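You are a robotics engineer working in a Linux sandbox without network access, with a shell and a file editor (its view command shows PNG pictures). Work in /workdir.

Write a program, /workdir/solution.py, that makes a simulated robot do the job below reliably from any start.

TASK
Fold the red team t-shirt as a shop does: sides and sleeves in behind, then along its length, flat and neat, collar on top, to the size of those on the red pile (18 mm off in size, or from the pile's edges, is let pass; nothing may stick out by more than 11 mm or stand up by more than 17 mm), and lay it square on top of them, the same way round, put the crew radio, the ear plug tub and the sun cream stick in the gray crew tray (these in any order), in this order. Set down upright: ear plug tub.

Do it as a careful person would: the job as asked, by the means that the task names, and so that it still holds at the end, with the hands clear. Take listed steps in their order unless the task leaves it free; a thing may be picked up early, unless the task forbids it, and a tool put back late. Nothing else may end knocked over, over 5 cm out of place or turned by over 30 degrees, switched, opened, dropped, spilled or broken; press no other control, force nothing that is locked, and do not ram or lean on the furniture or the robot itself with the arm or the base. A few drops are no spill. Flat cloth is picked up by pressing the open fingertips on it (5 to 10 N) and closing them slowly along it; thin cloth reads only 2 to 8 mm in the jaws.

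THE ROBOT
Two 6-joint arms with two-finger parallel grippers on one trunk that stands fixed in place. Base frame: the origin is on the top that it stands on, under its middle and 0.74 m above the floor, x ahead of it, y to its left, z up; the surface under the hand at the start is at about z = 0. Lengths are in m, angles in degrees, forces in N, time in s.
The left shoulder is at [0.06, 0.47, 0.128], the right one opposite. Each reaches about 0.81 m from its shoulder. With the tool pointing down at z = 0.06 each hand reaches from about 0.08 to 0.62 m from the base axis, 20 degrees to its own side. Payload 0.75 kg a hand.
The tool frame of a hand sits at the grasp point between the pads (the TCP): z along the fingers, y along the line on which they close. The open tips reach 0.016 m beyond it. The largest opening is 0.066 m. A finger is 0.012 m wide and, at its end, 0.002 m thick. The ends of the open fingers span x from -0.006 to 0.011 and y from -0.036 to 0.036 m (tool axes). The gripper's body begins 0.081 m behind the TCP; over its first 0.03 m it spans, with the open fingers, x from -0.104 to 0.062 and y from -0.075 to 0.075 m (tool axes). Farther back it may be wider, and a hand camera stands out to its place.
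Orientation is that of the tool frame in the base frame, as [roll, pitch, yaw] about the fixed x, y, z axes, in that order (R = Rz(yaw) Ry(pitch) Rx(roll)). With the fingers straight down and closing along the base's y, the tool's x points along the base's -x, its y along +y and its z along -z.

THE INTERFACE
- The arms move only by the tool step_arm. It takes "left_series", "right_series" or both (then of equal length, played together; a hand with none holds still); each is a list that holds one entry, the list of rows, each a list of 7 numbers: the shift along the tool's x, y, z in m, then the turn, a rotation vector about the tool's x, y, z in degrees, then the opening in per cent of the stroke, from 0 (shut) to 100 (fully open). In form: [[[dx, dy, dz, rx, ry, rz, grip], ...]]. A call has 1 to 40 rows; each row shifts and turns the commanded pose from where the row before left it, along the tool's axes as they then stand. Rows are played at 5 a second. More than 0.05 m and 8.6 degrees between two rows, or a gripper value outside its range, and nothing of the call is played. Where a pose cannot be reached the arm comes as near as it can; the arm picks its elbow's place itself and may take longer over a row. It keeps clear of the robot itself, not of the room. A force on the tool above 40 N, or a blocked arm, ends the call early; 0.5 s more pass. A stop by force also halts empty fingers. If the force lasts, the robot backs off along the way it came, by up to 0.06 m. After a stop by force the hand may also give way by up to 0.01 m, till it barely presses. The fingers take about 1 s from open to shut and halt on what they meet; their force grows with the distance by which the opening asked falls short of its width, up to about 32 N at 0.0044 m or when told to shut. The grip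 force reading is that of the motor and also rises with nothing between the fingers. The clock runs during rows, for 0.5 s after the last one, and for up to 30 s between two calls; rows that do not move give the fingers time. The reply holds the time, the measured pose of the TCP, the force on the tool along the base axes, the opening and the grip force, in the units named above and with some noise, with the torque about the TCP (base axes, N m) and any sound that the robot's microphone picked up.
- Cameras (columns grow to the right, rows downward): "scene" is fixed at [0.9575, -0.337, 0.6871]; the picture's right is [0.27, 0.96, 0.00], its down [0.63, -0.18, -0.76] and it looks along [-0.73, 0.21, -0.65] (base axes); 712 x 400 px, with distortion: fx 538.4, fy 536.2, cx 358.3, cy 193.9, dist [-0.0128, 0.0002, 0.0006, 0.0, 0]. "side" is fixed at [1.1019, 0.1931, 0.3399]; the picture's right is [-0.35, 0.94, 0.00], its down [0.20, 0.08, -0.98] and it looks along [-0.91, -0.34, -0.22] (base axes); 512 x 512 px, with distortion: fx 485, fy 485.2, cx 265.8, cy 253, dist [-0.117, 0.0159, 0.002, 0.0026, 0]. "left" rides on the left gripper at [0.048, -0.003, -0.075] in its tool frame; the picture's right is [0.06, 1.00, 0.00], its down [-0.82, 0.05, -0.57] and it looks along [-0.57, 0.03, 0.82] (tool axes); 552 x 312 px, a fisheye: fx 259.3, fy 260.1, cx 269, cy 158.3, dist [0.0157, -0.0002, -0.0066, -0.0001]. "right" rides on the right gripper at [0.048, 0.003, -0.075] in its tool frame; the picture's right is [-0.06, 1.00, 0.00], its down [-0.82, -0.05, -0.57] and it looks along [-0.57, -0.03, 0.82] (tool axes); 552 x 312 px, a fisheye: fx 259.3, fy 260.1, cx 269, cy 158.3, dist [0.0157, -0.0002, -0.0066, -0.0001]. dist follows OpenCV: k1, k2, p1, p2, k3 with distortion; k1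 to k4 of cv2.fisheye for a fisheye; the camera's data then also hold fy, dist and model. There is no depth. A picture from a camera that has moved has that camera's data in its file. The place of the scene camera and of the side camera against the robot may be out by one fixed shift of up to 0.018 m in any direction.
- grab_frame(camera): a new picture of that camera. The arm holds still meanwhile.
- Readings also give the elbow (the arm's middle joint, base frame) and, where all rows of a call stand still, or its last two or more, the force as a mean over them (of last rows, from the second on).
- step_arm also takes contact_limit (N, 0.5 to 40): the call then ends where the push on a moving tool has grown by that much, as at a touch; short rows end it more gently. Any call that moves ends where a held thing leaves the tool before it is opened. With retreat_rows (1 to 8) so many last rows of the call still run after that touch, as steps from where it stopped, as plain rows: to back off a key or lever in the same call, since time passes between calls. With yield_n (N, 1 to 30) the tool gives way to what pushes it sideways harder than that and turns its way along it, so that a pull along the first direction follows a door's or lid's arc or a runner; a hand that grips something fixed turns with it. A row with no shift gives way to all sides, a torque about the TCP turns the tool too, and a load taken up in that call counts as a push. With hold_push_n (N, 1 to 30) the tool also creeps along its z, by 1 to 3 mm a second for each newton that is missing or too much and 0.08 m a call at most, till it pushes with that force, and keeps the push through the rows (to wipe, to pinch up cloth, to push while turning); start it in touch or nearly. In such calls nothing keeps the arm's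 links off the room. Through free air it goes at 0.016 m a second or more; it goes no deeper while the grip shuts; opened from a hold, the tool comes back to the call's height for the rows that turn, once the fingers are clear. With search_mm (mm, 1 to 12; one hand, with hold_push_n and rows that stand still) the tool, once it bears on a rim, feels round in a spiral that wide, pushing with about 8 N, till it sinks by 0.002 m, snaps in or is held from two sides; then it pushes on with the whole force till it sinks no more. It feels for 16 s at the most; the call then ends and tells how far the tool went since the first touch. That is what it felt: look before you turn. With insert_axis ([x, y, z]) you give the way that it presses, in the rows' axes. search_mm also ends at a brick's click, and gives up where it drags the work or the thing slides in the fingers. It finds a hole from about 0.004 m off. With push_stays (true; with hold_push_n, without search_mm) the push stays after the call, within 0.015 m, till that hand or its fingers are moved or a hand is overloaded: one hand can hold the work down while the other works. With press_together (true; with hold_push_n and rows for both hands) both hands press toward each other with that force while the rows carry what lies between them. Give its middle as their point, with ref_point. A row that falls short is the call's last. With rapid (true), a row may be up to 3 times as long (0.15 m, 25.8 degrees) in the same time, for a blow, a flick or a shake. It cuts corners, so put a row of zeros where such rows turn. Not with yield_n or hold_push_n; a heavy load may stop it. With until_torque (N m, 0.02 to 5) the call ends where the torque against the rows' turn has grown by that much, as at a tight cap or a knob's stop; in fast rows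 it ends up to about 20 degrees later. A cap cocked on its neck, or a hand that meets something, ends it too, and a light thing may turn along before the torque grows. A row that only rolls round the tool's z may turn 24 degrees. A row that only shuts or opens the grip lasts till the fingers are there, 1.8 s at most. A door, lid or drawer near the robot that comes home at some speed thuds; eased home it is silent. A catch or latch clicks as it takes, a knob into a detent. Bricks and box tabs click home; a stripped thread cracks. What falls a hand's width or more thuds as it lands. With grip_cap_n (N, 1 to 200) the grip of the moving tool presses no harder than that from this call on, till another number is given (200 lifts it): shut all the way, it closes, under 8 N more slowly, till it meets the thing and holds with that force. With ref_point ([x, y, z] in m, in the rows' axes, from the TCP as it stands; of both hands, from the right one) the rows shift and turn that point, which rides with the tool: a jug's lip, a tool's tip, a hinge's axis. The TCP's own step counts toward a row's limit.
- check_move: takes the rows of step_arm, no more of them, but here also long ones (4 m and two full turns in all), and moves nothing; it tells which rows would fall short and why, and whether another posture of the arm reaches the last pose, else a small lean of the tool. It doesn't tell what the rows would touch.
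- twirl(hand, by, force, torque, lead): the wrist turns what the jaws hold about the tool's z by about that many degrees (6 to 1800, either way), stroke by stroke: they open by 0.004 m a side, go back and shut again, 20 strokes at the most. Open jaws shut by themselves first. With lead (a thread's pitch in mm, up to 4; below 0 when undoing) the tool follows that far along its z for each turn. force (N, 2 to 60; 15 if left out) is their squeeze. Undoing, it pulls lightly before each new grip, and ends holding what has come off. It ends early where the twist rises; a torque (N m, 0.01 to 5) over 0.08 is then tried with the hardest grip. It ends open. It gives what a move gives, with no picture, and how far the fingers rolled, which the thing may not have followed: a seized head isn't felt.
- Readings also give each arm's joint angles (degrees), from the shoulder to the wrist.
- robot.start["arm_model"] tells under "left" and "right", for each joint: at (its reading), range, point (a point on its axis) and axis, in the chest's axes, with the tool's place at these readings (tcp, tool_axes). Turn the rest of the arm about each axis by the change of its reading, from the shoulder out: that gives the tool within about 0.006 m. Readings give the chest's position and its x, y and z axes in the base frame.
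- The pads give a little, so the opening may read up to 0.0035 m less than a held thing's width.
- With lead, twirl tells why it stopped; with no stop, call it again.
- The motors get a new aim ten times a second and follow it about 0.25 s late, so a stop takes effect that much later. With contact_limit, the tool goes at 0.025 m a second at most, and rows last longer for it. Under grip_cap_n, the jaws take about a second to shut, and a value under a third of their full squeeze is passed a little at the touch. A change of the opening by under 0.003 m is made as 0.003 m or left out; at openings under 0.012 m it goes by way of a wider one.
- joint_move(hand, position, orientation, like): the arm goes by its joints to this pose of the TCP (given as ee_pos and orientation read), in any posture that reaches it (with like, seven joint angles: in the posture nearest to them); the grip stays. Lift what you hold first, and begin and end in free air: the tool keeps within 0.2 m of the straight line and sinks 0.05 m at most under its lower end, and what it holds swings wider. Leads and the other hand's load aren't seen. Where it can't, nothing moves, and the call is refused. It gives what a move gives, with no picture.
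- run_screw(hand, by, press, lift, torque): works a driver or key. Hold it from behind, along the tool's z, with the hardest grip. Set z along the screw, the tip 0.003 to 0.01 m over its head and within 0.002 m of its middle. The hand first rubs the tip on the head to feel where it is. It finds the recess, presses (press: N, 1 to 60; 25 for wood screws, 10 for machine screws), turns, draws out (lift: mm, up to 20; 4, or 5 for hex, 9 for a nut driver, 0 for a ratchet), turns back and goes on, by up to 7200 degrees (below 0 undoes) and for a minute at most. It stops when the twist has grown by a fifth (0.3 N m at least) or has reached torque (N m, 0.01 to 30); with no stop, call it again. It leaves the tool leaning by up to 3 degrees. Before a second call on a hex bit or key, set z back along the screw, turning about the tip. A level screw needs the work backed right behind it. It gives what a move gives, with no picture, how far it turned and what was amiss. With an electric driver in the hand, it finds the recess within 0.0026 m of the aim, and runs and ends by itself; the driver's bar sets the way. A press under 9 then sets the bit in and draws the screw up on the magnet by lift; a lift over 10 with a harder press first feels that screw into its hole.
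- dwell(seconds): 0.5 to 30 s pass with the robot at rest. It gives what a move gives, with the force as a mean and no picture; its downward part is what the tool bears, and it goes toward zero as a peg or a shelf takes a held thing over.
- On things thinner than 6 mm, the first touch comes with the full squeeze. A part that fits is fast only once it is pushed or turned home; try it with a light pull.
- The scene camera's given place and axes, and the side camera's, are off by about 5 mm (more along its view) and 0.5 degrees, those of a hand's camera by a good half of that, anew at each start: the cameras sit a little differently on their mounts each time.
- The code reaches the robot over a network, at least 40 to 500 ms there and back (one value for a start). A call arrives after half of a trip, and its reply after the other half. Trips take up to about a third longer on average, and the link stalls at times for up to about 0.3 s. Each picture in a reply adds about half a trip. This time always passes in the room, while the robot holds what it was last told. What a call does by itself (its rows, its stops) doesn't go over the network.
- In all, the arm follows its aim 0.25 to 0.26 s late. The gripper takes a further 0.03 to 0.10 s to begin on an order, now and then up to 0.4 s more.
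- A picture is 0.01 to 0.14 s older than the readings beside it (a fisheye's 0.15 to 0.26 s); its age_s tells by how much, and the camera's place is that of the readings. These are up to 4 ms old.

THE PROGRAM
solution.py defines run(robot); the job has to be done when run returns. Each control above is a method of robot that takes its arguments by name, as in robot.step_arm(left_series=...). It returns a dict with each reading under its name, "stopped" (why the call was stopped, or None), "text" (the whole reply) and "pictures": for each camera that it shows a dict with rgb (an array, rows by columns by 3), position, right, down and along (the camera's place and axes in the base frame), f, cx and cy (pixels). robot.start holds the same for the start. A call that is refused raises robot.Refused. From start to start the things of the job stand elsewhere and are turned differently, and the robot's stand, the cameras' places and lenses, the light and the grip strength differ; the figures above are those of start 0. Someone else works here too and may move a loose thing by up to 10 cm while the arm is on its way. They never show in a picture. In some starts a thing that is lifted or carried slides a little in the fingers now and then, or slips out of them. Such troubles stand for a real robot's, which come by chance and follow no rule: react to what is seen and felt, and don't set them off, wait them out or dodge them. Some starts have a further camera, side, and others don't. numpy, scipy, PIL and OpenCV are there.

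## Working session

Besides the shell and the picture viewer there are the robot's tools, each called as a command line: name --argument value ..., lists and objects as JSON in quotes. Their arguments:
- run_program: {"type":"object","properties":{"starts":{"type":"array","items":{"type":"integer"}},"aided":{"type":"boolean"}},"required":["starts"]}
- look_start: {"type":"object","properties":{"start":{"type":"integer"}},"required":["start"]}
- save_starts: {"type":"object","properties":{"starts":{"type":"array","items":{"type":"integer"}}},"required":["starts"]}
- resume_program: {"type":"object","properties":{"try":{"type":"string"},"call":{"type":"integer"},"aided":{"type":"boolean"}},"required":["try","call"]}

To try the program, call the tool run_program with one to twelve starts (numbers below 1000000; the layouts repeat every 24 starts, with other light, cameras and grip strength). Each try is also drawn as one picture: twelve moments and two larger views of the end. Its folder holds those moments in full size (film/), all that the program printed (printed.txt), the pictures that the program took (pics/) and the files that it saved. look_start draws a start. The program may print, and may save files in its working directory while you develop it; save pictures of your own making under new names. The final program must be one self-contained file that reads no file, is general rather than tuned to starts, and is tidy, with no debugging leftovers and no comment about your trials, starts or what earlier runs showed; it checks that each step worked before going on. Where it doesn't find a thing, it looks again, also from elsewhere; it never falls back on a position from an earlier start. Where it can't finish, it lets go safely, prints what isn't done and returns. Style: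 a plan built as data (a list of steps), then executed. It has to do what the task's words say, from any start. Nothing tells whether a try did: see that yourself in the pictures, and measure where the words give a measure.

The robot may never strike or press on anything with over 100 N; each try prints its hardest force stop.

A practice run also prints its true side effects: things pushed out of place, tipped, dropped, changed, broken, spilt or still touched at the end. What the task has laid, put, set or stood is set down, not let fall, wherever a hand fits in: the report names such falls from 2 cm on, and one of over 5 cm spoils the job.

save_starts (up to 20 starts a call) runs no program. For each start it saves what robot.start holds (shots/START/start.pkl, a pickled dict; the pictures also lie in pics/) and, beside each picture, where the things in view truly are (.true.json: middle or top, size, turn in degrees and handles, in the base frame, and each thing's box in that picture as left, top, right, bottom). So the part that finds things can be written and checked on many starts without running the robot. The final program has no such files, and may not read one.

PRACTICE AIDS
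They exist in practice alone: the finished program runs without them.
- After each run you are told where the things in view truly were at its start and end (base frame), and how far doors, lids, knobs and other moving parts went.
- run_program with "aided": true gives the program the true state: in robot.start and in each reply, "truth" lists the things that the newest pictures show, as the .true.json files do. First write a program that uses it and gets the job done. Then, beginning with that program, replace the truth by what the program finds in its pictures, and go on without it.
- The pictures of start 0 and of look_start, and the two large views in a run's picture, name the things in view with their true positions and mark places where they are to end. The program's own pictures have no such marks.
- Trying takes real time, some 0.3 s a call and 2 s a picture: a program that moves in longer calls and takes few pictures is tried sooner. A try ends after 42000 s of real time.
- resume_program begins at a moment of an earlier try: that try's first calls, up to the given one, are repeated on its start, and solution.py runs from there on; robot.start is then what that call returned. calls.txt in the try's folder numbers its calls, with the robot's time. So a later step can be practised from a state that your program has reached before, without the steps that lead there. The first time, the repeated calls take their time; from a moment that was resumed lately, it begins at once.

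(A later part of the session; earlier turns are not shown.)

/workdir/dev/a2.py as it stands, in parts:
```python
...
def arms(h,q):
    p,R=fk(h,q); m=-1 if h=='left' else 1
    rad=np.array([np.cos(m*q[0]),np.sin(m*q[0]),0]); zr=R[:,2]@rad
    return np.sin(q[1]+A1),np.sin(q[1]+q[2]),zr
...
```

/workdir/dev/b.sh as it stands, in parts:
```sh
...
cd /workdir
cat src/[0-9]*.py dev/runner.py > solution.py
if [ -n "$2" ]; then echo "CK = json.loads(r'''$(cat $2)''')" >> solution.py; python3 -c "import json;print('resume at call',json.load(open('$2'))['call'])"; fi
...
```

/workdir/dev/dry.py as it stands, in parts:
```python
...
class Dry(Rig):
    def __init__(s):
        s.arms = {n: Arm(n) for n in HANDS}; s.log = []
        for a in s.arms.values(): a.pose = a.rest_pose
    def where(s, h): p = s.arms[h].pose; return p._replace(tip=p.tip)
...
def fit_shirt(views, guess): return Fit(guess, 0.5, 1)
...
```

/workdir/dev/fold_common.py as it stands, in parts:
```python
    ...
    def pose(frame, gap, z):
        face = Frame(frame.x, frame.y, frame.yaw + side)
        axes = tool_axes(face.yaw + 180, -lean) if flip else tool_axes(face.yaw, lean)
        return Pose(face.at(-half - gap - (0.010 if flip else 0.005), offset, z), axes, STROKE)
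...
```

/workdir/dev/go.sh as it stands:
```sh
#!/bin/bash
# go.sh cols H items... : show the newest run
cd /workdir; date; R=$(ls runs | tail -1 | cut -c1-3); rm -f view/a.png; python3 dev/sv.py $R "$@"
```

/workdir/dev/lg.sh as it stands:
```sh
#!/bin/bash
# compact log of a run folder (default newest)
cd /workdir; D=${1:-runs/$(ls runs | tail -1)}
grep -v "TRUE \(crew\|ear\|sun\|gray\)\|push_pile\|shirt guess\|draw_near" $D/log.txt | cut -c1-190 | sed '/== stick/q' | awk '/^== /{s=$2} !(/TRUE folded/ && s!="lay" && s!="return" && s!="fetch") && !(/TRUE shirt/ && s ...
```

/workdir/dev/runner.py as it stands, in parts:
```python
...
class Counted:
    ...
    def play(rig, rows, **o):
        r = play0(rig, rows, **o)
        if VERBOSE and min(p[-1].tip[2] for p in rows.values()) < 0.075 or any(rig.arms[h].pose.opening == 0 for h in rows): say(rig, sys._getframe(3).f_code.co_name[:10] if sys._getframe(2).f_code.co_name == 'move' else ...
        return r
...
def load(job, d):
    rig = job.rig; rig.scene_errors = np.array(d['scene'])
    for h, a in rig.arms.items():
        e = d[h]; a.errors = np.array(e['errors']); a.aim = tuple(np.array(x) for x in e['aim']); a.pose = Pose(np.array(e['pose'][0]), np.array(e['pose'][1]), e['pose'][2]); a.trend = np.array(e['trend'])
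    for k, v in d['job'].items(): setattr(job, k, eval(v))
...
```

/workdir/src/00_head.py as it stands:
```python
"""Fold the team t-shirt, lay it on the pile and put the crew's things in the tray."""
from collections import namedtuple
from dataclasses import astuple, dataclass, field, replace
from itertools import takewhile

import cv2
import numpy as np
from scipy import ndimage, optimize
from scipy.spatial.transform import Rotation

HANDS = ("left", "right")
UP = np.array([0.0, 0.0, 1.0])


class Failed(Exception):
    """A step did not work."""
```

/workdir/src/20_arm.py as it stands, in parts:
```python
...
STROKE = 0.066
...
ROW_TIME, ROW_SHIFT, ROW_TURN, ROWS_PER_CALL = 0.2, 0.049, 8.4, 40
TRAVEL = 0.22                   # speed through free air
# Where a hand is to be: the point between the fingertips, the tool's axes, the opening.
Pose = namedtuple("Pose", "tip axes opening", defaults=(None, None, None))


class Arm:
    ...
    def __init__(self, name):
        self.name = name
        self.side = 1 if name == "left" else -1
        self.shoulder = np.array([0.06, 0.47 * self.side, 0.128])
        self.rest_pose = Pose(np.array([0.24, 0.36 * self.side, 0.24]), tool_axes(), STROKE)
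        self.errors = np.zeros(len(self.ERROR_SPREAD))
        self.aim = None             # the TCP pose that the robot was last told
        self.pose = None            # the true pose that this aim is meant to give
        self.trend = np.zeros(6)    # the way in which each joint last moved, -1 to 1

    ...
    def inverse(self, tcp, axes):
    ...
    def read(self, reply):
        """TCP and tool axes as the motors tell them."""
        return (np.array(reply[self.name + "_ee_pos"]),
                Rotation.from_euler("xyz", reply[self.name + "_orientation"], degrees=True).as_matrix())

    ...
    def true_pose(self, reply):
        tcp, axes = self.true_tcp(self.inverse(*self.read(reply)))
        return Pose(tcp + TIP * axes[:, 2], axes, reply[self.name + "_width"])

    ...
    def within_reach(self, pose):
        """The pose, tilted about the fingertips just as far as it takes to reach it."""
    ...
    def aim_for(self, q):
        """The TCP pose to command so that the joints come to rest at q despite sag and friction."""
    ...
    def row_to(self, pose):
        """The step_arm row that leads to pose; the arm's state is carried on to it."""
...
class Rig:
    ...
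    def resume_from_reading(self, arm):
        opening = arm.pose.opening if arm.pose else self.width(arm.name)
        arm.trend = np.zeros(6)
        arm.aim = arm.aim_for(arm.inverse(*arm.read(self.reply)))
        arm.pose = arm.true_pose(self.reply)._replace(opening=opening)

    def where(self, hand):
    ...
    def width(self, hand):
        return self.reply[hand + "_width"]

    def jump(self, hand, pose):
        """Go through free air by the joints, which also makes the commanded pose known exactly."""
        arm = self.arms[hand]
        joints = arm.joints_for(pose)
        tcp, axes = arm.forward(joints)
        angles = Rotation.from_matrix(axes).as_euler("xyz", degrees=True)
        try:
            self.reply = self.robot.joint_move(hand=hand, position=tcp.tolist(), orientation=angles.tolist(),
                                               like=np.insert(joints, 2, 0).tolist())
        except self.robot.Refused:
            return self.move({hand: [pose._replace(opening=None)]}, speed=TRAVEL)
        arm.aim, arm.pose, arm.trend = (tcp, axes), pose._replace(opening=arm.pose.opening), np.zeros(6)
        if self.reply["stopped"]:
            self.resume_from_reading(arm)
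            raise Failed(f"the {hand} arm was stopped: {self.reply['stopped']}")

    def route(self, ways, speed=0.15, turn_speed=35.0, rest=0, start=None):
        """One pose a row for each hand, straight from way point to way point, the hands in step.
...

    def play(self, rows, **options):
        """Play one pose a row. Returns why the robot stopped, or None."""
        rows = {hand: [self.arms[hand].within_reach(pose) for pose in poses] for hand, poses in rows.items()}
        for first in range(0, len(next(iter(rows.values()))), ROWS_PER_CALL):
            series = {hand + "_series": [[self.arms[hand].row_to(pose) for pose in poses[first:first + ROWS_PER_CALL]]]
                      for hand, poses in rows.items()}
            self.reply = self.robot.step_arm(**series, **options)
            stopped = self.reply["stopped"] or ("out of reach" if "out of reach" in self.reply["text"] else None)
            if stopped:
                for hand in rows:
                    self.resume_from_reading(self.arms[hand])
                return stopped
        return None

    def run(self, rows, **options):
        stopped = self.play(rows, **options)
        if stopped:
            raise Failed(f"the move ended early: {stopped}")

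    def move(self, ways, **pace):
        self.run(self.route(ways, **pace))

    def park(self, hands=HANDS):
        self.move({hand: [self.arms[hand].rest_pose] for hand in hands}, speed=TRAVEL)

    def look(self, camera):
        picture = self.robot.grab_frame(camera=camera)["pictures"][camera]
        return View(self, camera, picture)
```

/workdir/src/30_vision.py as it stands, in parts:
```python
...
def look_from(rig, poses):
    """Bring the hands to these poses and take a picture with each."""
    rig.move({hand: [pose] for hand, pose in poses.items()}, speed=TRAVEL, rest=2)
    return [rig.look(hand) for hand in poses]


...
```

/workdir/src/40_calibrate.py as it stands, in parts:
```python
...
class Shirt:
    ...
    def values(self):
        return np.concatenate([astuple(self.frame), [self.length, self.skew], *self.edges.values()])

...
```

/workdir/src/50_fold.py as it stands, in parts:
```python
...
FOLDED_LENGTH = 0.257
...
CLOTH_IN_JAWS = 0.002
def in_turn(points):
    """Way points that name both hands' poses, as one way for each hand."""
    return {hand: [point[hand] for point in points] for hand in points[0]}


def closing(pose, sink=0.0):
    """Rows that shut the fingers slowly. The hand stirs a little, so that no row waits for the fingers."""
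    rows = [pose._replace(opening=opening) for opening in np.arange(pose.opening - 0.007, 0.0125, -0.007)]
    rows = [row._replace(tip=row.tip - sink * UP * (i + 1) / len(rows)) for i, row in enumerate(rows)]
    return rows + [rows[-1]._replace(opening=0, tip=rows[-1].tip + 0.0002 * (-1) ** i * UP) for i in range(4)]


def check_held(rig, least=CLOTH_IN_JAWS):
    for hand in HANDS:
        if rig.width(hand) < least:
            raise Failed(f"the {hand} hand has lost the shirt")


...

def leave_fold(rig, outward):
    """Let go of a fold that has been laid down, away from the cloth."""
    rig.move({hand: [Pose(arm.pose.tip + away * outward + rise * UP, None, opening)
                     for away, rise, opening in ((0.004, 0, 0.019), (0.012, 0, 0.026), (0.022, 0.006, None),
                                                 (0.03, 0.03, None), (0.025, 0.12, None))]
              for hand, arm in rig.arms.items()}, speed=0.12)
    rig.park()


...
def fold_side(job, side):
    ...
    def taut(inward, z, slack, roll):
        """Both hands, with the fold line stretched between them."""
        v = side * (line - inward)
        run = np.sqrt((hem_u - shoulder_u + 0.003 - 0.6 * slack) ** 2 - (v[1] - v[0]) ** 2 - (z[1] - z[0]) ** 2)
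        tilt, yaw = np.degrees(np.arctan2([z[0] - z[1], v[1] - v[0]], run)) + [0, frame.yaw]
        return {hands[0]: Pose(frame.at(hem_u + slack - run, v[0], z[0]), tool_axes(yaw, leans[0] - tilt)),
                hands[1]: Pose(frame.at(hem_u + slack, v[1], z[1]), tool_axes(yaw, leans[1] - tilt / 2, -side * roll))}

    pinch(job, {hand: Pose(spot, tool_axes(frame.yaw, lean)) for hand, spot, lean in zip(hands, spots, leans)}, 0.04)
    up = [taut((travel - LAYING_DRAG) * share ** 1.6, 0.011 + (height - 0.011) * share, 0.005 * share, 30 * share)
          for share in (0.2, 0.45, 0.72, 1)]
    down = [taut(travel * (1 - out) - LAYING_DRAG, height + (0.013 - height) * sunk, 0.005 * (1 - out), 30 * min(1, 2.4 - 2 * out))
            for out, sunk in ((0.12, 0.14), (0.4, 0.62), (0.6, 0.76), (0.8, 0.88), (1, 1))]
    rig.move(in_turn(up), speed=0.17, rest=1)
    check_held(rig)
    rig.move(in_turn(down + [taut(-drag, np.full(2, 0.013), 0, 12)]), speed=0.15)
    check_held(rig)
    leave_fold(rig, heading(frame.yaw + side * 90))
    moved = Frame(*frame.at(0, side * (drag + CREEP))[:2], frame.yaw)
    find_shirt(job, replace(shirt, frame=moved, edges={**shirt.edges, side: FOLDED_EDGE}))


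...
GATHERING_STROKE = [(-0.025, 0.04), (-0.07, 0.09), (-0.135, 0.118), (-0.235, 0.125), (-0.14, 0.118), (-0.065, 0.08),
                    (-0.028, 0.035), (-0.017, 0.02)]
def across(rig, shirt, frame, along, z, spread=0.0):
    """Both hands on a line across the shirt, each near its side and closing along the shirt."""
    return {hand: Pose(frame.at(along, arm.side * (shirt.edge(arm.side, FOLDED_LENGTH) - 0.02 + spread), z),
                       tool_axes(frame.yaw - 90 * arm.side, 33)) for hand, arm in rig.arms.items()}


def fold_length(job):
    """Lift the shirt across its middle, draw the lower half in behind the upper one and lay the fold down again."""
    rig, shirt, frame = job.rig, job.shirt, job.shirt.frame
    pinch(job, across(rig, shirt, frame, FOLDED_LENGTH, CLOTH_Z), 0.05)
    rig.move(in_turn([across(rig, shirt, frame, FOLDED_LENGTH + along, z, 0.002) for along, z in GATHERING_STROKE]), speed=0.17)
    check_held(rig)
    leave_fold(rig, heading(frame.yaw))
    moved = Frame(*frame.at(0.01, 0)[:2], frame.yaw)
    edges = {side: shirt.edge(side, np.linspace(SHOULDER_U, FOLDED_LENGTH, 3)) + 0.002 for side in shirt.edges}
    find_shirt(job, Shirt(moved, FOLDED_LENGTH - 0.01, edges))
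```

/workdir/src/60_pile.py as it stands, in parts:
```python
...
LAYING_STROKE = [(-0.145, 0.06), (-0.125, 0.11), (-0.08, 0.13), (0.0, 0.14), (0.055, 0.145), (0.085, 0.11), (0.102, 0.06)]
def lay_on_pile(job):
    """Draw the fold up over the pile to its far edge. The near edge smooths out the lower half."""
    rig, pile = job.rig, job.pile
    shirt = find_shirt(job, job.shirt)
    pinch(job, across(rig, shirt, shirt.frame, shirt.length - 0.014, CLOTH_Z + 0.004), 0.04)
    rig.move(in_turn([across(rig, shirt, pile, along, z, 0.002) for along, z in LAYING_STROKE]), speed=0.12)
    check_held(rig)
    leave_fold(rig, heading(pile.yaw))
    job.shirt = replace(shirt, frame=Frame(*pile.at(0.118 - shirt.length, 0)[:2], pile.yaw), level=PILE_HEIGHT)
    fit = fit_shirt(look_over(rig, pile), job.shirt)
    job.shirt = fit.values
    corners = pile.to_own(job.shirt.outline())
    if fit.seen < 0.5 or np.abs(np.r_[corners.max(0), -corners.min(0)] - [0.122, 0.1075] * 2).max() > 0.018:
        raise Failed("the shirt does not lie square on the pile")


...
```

View /workdir/view/a.png

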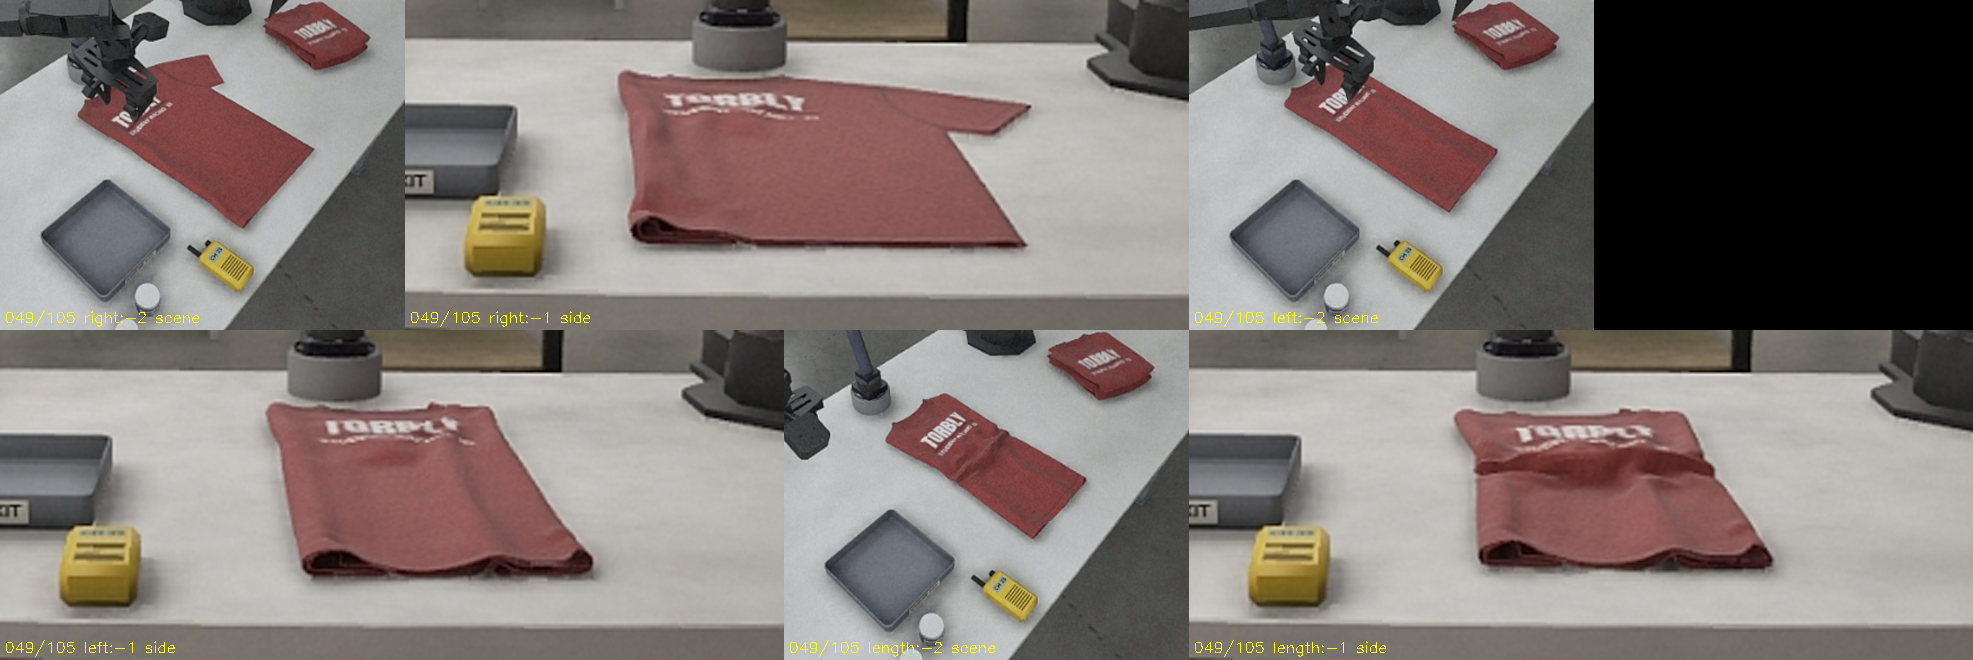

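```bash
cd /workdir && python3 - <<'E'
p='src/00_head.py'; s=open(p).read()
s=s.replace('from collections import namedtuple','import re\nfrom collections import namedtuple')
open(p,'w').write(s)
p='src/20_arm.py'; s=open(p).read()
s=s.replace('''Pose = namedtuple("Pose", "tip axes opening", defaults=(None, None, None))
''','''Pose = namedtuple("Pose", "tip axes opening", defaults=(None, None, None))
Stop = namedtuple("Stop", "reason rows_left")
''')
s=s.replace('''        self.aim = None             # the TCP pose that the robot was last told
''','''        self.aim = None             # the TCP pose that the robot was last told
        self.aim_guessed = True
''')
s=s.replace('''        opening = arm.pose.opening if arm.pose else self.width(arm.name)
        arm.trend = np.zeros(6)
        arm.aim = arm.aim_for(arm.inverse(*arm.read(self.reply)))
        arm.pose = arm.true_pose(self.reply)._replace(opening=opening)
''','''        """Guess the commanded pose: on the table the hand stays as the stop left it, in the air it sags."""
        opening, reading = arm.pose.opening if arm.pose else self.width(arm.name), arm.read(self.reply)
        arm.trend, arm.pose, arm.aim_guessed = np.zeros(6), arm.true_pose(self.reply)._replace(opening=opening), True
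        arm.aim = reading if arm.pose.tip[2] < 0.012 else arm.aim_for(arm.inverse(*reading))
''')
s=s.replace('''        arm.aim, arm.pose, arm.trend = (tcp, axes), pose._replace(opening=arm.pose.opening), np.zeros(6)
''','''        arm.aim, arm.aim_guessed, arm.trend = (tcp, axes), False, np.zeros(6)
        arm.pose = pose._replace(opening=arm.pose.opening)
''')
old=s[s.index('    def play(self'):s.index('    def move(self')]
new='''    def play(self, rows, **options):
        """Play one pose a row. Returns the Stop if the robot ends early."""
        rows = {hand: [self.arms[hand].within_reach(pose) for pose in poses] for hand, poses in rows.items()}
        for first in range(0, len(next(iter(rows.values()))), ROWS_PER_CALL):
            series = {hand + "_series": [[self.arms[hand].row_to(pose) for pose in poses[first:first + ROWS_PER_CALL]]]
                      for hand, poses in rows.items()}
            self.reply = self.robot.step_arm(**series, **options)
            reason = self.reply["stopped"] or ("out of reach" if "out of reach" in self.reply["text"] else None)
            if reason:
                for hand in rows:
                    self.resume_from_reading(self.arms[hand])
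                row = re.search(r"row (\\d+)", reason)
                played = first + max(1, int(row[1]) - 1 if row else 0)
                return Stop(reason, {hand: poses[played:] for hand, poses in rows.items()})
        return None

    def run(self, rows, **options):
        stop = self.play(rows, **options)
        if stop:
            raise Failed(f"the move ended early: {stop.reason}")

'''
s=s.replace(old,new)
s=s.replace('''        self.move({hand: [self.arms[hand].rest_pose] for hand in hands}, speed=TRAVEL)
''','''        self.move({hand: [self.arms[hand].rest_pose] for hand in hands}, speed=TRAVEL)
        for hand in hands:
            if self.arms[hand].aim_guessed:
                self.jump(hand, self.arms[hand].rest_pose)
''')
open(p,'w').write(s)
p='src/50_fold.py'; s=open(p).read()
old=s[s.index('def check_held'):s.index('def leave_fold')]
new='''def work_cloth(rig, rows):
    """Play rows, and tell whether these hands then have cloth.

    One layer that escapes the jaws stops the robot; it goes on as long as they hold more.
    """
    while True:
        stop = rig.play(rows)
        held = all(rig.width(hand) >= CLOTH_IN_JAWS for hand in rows)
        if stop and "left the tool" not in stop.reason:
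            raise Failed(f"the move ended early: {stop.reason}")
        if not stop or not held:
            return held
        rows = stop.rows_left


def carry(rig, way, **pace):
    if not work_cloth(rig, rig.route(in_turn(way), **pace)):
        raise Failed("the shirt has slipped out of the fingers")


def pinch(job, grips, opening):
    """Press the open fingertips on the cloth and close them slowly along it, harder if that brings up nothing."""
    rig = job.rig
    views = look_from(rig, {hand: Pose(grip.tip + 0.10 * UP, grip.axes, STROKE) for hand, grip in grips.items()})
    fit_shirt(views, job.shirt)
    for depth in (0.006, 0.010, 0.015):
        rig.move({hand: [Pose(grip.tip + 0.022 * UP, grip.axes, opening)] for hand, grip in grips.items()}, speed=0.2, rest=1)
        rows = rig.route({hand: [Pose(grip.tip - depth * UP, grip.axes)] for hand, grip in grips.items()}, speed=0.05, rest=1)
        rows = {hand: poses + closing(poses[-1]) for hand, poses in rows.items()}
        rows = rig.route({hand: [Pose(grip.tip + 0.008 * UP)] for hand, grip in grips.items()}, speed=0.05, rest=1, start=rows)
        if work_cloth(rig, rows):
            return
        grips = {hand: grip for hand, grip in grips.items() if rig.width(hand) < CLOTH_IN_JAWS}
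    raise Failed("the cloth does not come up between the fingers")


'''
s=s.replace(old,new)
s=s.replace('''    rig.move(in_turn(up), speed=0.17, rest=1)
    check_held(rig)
    rig.move(in_turn(down + [taut(-drag, np.full(2, 0.013), 0, 12)]), speed=0.15)
    check_held(rig)
''','''    carry(rig, up, speed=0.17, rest=1)
    carry(rig, down + [taut(-drag, np.full(2, 0.013), 0, 12)], speed=0.15)
''')
s=s.replace('''    rig.move(in_turn([across(rig, shirt, frame, FOLDED_LENGTH + along, z, 0.002) for along, z in GATHERING_STROKE]), speed=0.17)
    check_held(rig)
''','''    carry(rig, [across(rig, shirt, frame, FOLDED_LENGTH + along, z, 0.002) for along, z in GATHERING_STROKE], speed=0.17)
''')
s=s.replace('''def closing(pose, sink=0.0):''','def closing(pose):').replace('''    rows = [row._replace(tip=row.tip - sink * UP * (i + 1) / len(rows)) for i, row in enumerate(rows)]
''','')
open(p,'w').write(s)
p='src/60_pile.py'; s=open(p).read()
s=s.replace('''    rig.move(in_turn([across(rig, shirt, pile, along, z, 0.002) for along, z in LAYING_STROKE]), speed=0.12)
    check_held(rig)
''','''    carry(rig, [across(rig, shirt, pile, along, z, 0.002) for along, z in LAYING_STROKE], speed=0.12)
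''')
open(p,'w').write(s)
p='dev/runner.py'; s=open(p).read()
s=s.replace("a.trend = np.array(e['trend'])","a.trend = np.array(e['trend']); a.aim_guessed = False")
open(p,'w').write(s)
p='dev/dry.py'; s=open(p).read()
s=s.replace("a.pose = a.rest_pose","a.pose = a.rest_pose; a.aim_guessed = False")
open(p,'w').write(s)
E
python3 dev/dry.py 9 | grep -v "^    "; dev/b.sh "STOP='tray'" runs/049_start105/ck_left.json
```

```text
9 x0 0.127 y 0.10 pile(0.370,0.530,-18) pkg(0.080,0.045); 
resume at call 84
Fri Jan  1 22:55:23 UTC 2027
```

resume_program --try "049_start105" --call 84

```text
start 105: the program ran to its end; ended at 442 s after 181 calls; force stops 0; side effects: none; picture: runs/050_start105/film.png
truly, at the start (base frame, m): red team t-shirt middle [0.371, 0.1, 0.002], its own corners (two of the hem, then the upper outer ends) [[0.631, -0.082, 0.002], [0.631, 0.282, 0.003], [0.244, 0.374, 0.003], [0.244, -0.174, 0.003]], the middle of its top edge [0.147, 0.1, 0.002], 100% lying open; crew radio middle [0.572, -0.193, 0.015], turned 92.0 degrees; gray crew tray top [0.385, -0.3, 0.004], turned 90.0 degrees; ear plug tub middle [0.528, -0.337, 0.023], turned 80.0 degrees; sun cream stick middle [0.548, -0.406, 0.035], turned 70.0 degrees; gray crew tray middle [0.385, -0.3, 0.015], turned 90.0 degrees
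truly, at the end (base frame, m): red team t-shirt middle [0.357, 0.533, 0.051], its own corners (two of the hem, then the upper outer ends) [[0.238, 0.519, 0.05], [0.257, 0.595, 0.051], [0.296, 0.501, 0.054], [0.326, 0.578, 0.05]], the middle of its top edge [0.238, 0.565, 0.049], 29% lying open; crew radio middle [0.369, -0.268, 0.019], turned 90.0 degrees; gray crew tray top [0.385, -0.3, 0.004], turned 90.0 degrees; ear plug tub middle [0.427, -0.343, 0.027], turned 70.0 degrees; sun cream stick middle [0.338, -0.347, 0.039], turned 110.0 degrees; folded team t-shirt middle [0.344, 0.539, 0.031], turned 74.0 degrees; gray crew tray middle [0.385, -0.3, 0.015], turned 90.0 degrees; folded team t-shirt middle [0.344, 0.543, 0.01], turned 73.0 degrees
   STOP 89 step_arm stopped in row 9 (left hand): the held thing left the tool; the commanded pose is now the measured one | time_s: 139.5 left_ee_pos: [0.3282, 0.1328, 0.0192] left_orientation: [180.0, 32.9, 89.8] left_ft_force: [-0.6, 1.0, 3.3] left_wrist_torque: [0.04, -0.11, -0.01] left_width: 0.0145 left_grip_force: 0.1 left_joint angles: [40.4, 16.2, 0.0, 118.9, 50.2, 32.6, -90.2] left_elbow: [0.1671, 0.379, 0.4001]
== end t=441 real=1524 call=265
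```

```bash
cd /workdir && dev/lg.sh; B=0.0,0.7,-0.25,0.6 CR=0.09 dev/go.sh 3 330 length:-2,-1 lay:-2,-1 return:-2,-1
```

```text
== length t=127 real=365 call=84
   shirt fit   (76,36,0.8) len 502 skew -5 -1:[110, 107, 102] 1:[109, 108, 101] misfit 0.5 seen 0.14 [view 1]
   pinch #88 t=130.5 l [333, 124, 26] e[-2, 0, 1] F[1, -1, 3] w49.9 | r [338, -44, 27] e[1, 1, 2] F[-1, 1, 2] w49.9
   STOP 89 step_arm stopped in row 9 (left hand): the held thing left the tool; the commanded pose is now the measured one | time_s: 139.5 left_ee_pos: [0.3282, 0.1328, 0.0192] left_orientat
   pinch #89 t=139.5 l [338, 119, 8] e[0, 0, 0] F[-1, 1, 3] w14.5 | r [341, -39, 10] e[0, 0, 0] F[-2, -1, 3] w15.4
   pinch #90 t=142.2 l [337, 123, 18] e[3, -1, 7] F[0, 1, -5] w4.4 | r [340, -42, 21] e[2, 3, 10] F[0, 1, -4] w7.5
   carry #91 t=146.9 l [317, 125, 27] e[0, -1, 7] F[-5, 5, 2] w4.4 | r [322, -44, 31] e[2, 3, 11] F[-4, -3, 1] w7.5
   shirt fit   (96,31,1.9) len 244 skew -3 -1:[106, 111, 100] 1:[101, 121, 95] misfit 1.4 seen 0.94 [view 3]
   look_from #102 t=162.1 l [209, 225, 66] e[-3, 0, 1] F[1, 0, 4] w65.8 | r [221, -155, 64] e[-3, 0, -1] F[0, 2, 2] w66.0
== fetch t=167 real=700 call=108
   pile guess (370,525,-17.3) fit (370,526,-16.9) misfit 0.9 seen 0.88 [view 0]
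   pile guess (365,377,5.2) fit (366,370,4.3) misfit 0.7 seen 0.93 [view 1]
   pile guess (373,323,6.3) fit (376,320,6.7) misfit 0.6 seen 0.92 [view 2]
   pile guess (481,333,6.0) fit (480,328,4.9) misfit 0.7 seen 0.94 [view 3]
   pile guess (483,178,4.4) fit (484,173,2.7) misfit 0.9 seen 0.86 [view 4]
   pile guess (482,44,2.0) fit (486,41,1.4) misfit 1.1 seen 0.84 [view 5]
== lay t=235 real=796 call=143
   shirt fit   (95,31,2.1) len 244 skew -2 -1:[105, 111, 98] 1:[99, 122, 93] misfit 1.7 seen 0.89 [view 1]
   shirt fit   (95,43,-5.0) len 249 skew -10 -1:[110, 107, 87] 1:[98, 131, 75] misfit 0.6 seen 0.45 [view 3]
   pinch #150 t=243.7 l [323, 111, 31] e[0, -1, 2] F[1, 0, 3] w39.6 | r [327, -41, 28] e[-1, -2, -1] F[1, 1, 3] w40.0
   pinch #151 t=248.1 l [321, 111, 16] e[-2, -1, 1] F[0, -1, -6] w5.5 | r [329, -37, 17] e[0, 2, 2] F[0, 2, -4] w6.4
   carry #152 t=252.7 l [584, 116, 62] e[-2, -2, 2] F[-13, 5, 0] w5.5 | r [588, -33, 63] e[-2, 4, 3] F[-2, 0, 1] w6.4
   shirt fit   (351,33,3.0) len 257 skew 2 -1:[119, 101, 88] 1:[111, 115, 81] misfit 0.7 seen 0.51 [view 4]
== return t=280 real=1057 call=172
   pile guess (464,190,1.4) fit (479,190,-2.6) misfit 1.4 seen 0.47 [view 0]
   pile guess (476,220,-2.6) fit (480,219,-6.1) misfit 1.8 seen 0.52 [view 1]
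   pile guess (442,363,12.7) fit (457,365,9.8) misfit 2.2 seen 0.58 [view 2]
   pile guess (410,507,2.5) fit (424,506,-0.9) misfit 1.9 seen 0.55 [view 3]
   pile guess (366,524,-14.7) fit (357,522,-12.5) misfit 2.1 seen 0.53 [view 4]
   pile guess (360,532,-15.0) fit (358,532,-16.2) misfit 3.1 seen 0.54 [view 5]
== stick t=367 real=1441 call=215
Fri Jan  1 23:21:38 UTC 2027
```

View /workdir/view/a.png

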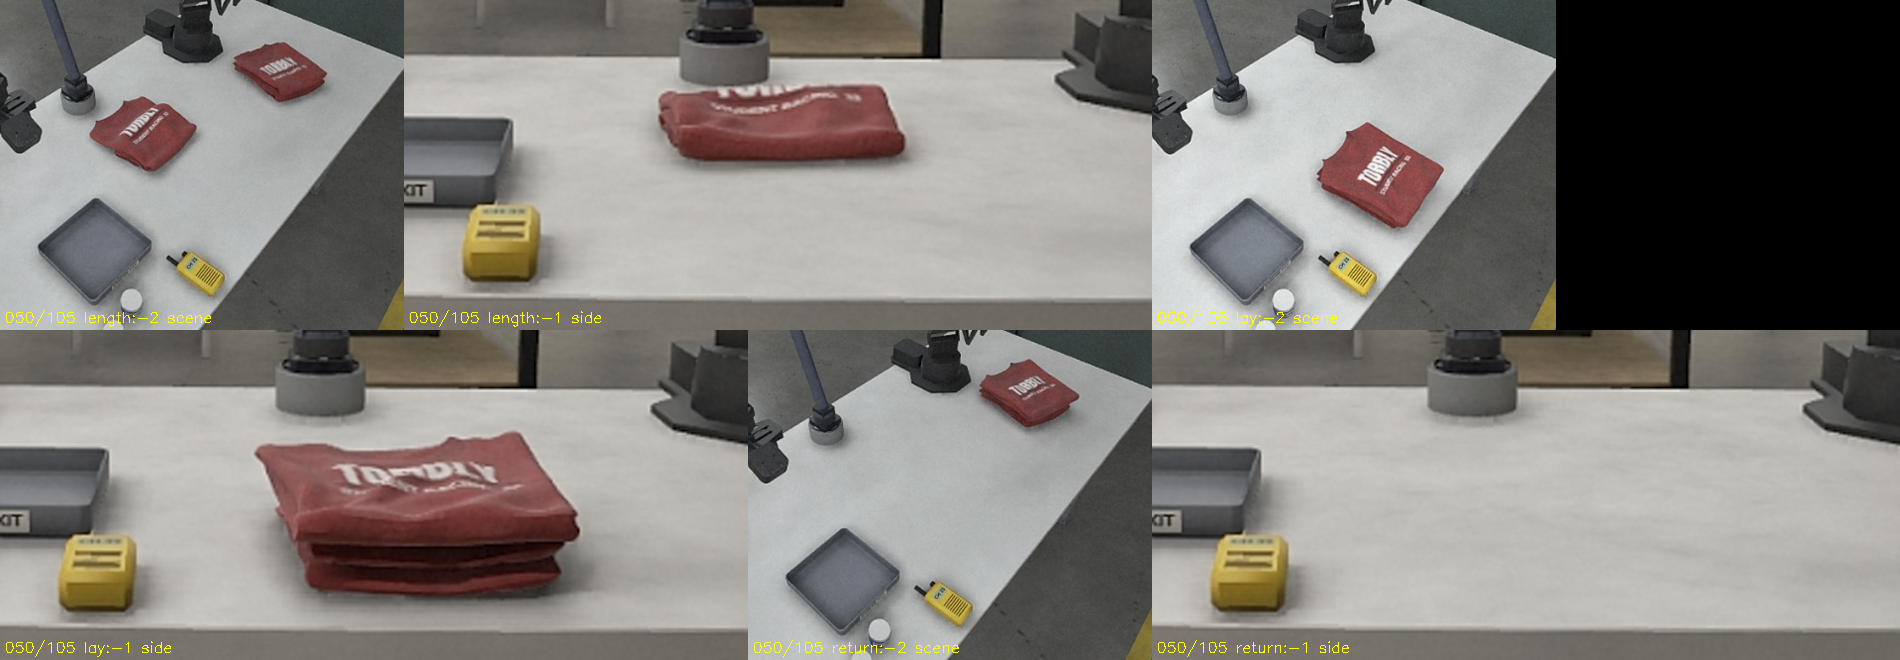

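```bash
cd /workdir; grep "TRUE shirt\|TRUE folded\|^==" runs/050_start105/log.txt | cut -c1-230; sed -n '/== return/,/== stick/p' runs/050_start105/log.txt | grep push_pile; python3 - <<'E'
import pickle
for s in ('length','lay','return'):
    V=pickle.load(open(f'/workdir/runs/050_start105/{s}.pkl','rb')); print(s,[(i,v['name']) for i,v in enumerate(V)])
E
cat dev/sv.py
```

```text
== length t=127 real=365 call=84
== fetch t=167 real=700 call=108
== lay t=235 real=796 call=143
== return t=280 real=1057 call=172
== stick t=367 real=1441 call=215
== tub t=390 real=1467 call=229
== radio t=412 real=1491 call=243
== tray t=436 real=1515 call=257
== end t=441 real=1524 call=265
   push_pile #174 t=285.6 r [502, -80, 7] e[0, 0, 2] F[1, 2, 3] w65.6
   push_pile #175 t=288.8 r [485, 85, 8] e[6, -3, 3] F[-3, -3, 3] w65.6
   push_pile #176 t=289.8 r [484, 89, 8] e[5, -3, 3] F[-7, -8, 3] w65.6
   push_pile #182 t=302.7 r [468, 68, 6] e[1, 0, 1] F[-2, -3, 5] w65.6
   push_pile #183 t=304.3 r [469, 115, 8] e[5, -3, 3] F[-9, -11, 4] w65.6
   push_pile #184 t=305.3 r [470, 119, 8] e[6, -3, 3] F[-10, -12, 3] w65.6
   push_pile #189 t=317.2 l [468, 98, 8] e[1, 0, 3] F[-4, 4, 1] w66.0
   push_pile #190 t=320.4 l [464, 262, 5] e[0, -2, 0] F[10, -9, -2] w66.0
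   push_pile #191 t=321.6 l [463, 263, 6] e[0, -3, 1] F[10, -8, -2] w66.0
   push_pile #195 t=332.8 l [487, 247, 6] e[3, 1, 1] F[1, -2, 2] w66.0
   push_pile #196 t=335.9 l [420, 402, 6] e[0, -3, 1] F[8, -4, -3] w66.0
   push_pile #197 t=336.9 l [420, 405, 6] e[0, -3, 1] F[7, -6, -3] w66.0
   push_pile #201 t=345.0 l [562, 448, 7] e[4, -2, 2] F[3, 0, 3] w66.0
   push_pile #202 t=348.3 l [463, 443, 6] e[0, 0, 1] F[12, -2, -2] w66.0
   push_pile #203 t=349.3 l [463, 443, 6] e[-1, 0, 1] F[11, -2, -2] w66.0
   push_pile #207 t=356.7 l [285, 411, 7] e[-1, 1, 2] F[1, 0, 3] w66.0
   push_pile #208 t=359.9 l [290, 443, 6] e[1, -1, 1] F[3, -3, -1] w66.0
   push_pile #209 t=360.9 l [290, 443, 6] e[1, -1, 1] F[4, -4, 0] w66.0
length [(0, 'left'), (1, 'right'), (2, 'left'), (3, 'right'), (4, 'left'), (5, 'right'), (6, 'left'), (7, 'right'), (8, 'scene'), (9, 'side')]
lay [(0, 'left'), (1, 'right'), (2, 'left'), (3, 'right'), (4, 'left'), (5, 'left'), (6, 'right'), (7, 'left'), (8, 'right'), (9, 'left'), (10, 'left'), (11, 'scene'), (12, 'side')]
return [(0, 'left'), (1, 'left'), (2, 'left'), (3, 'left'), (4, 'left'), (5, 'left'), (6, 'scene'), (7, 'side')]
import sys, glob, pickle, cv2, numpy as np, os
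sys.path.insert(0,'dev'); from cam import *
# sv.py run cols H item...   item = [run/]tag:index[,index..][:o[:z]] (o = ortho)   env B, CR
run,cols,H=sys.argv[1],int(sys.argv[2]),int(sys.argv[3])
B=[float(x) for x in os.environ.get('B','0.05,0.68,-0.25,0.35').split(',')]
CR=os.environ.get('CR')
ims=[]
for it in sys.argv[4:]:
    r=run
    if '/' in it: r,it=it.split('/')
    d=sorted(glob.glob(f'runs/{r}*') or glob.glob(f'runs/{run[:3]}_start{r}'))[0]
    p=it.split(":")
    if not os.path.exists(f"{d}/{p[0]}.pkl"): continue
    vs=pickle.load(open(f'{d}/{p[0]}.pkl','rb'))
    for i in (range(len(vs)) if len(p)<2 or p[1]=='' else [int(x) for x in p[1].split(',')]):
        if i>=len(vs) or i<-len(vs): continue
        c=vs[i]; im=c['rgb']
        if len(p)>2: im=ortho(c,im,*B,z=float(p[3]) if len(p)>3 else 0.004,res=(B[1]-B[0])/H)
        elif CR and c['name'] in ('scene','side'):
            P=project(c,[[x,y,z] for x in B[:2] for y in B[2:] for z in (0,float(CR))]); lo=np.maximum(P.min(0),0).astype(int); hi=P.max(0).astype(int)
            im=im[lo[1]:hi[1],lo[0]:hi[0]]
        im=cv2.resize(im,(int(im.shape[1]*H/im.shape[0]),H),interpolation=cv2.INTER_CUBIC)
        im=np.clip(255*(im/255.)**0.8*(1.15 if im.mean()<110 else 1.0),0,255).astype(np.uint8)[:,:,::-1].copy()
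        cv2.putText(im,f'{d[5:].replace("_start","/")} {p[0]}:{i} {c["name"]}',(4,H-8),0,0.5,(0,255,255),1); ims.append(im)
rows=[np.hstack(ims[i:i+cols]) for i in range(0,len(ims),cols)]
W=max(r.shape[1] for r in rows)
cv2.imwrite('view/a.png',np.vstack([np.pad(r,((0,0),(0,W-r.shape[1]),(0,0))) for r in rows]))
```

View /workdir/runs/050_start105/film.png

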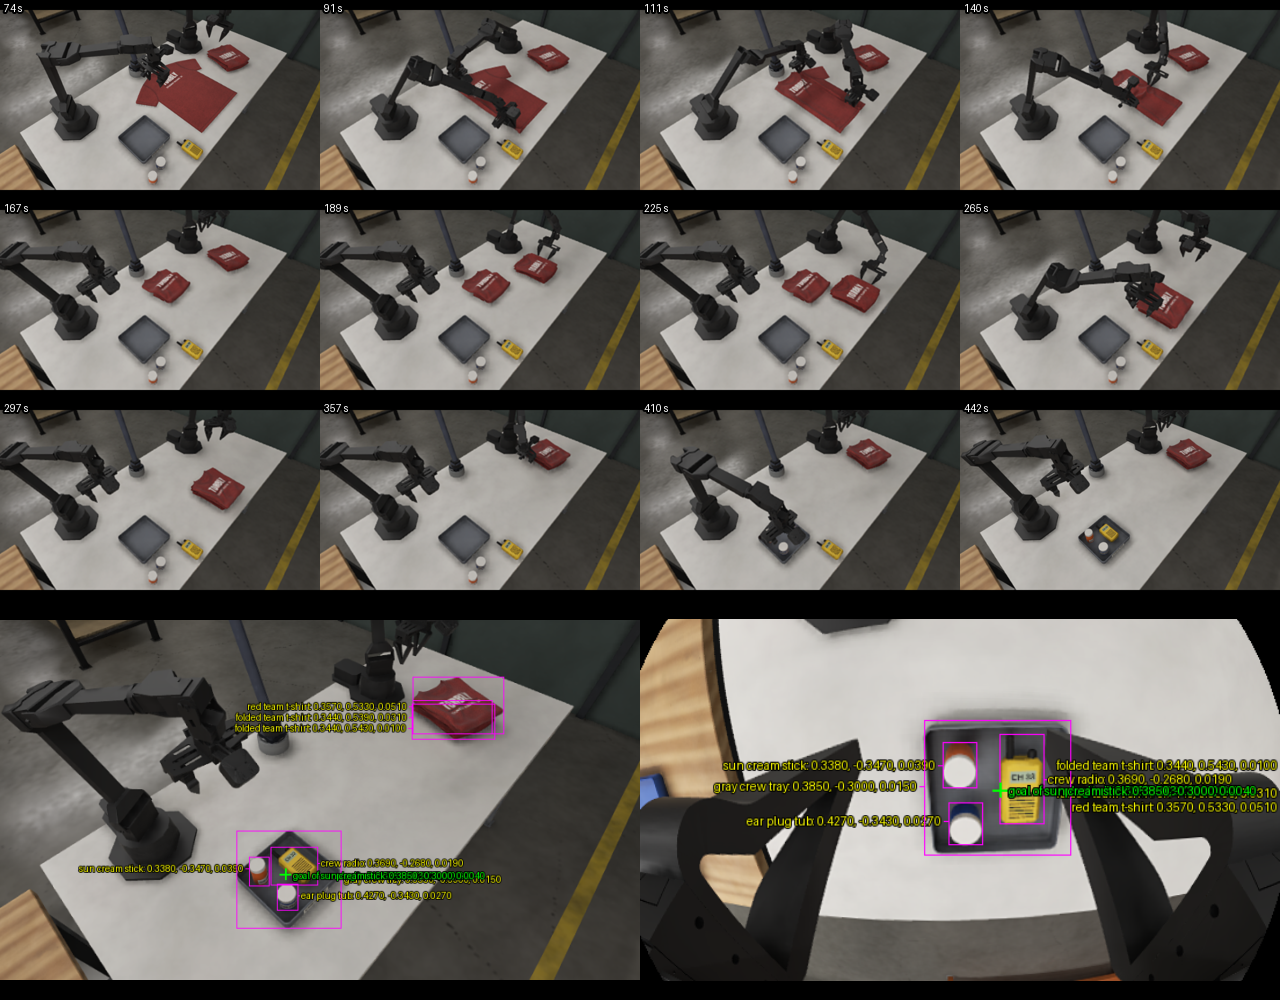

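```bash
cd /workdir && dev/go.sh 3 360 lay:4,5,6,7,8,9,10 return:5 length:6
```

```text
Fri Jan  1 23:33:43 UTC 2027
```

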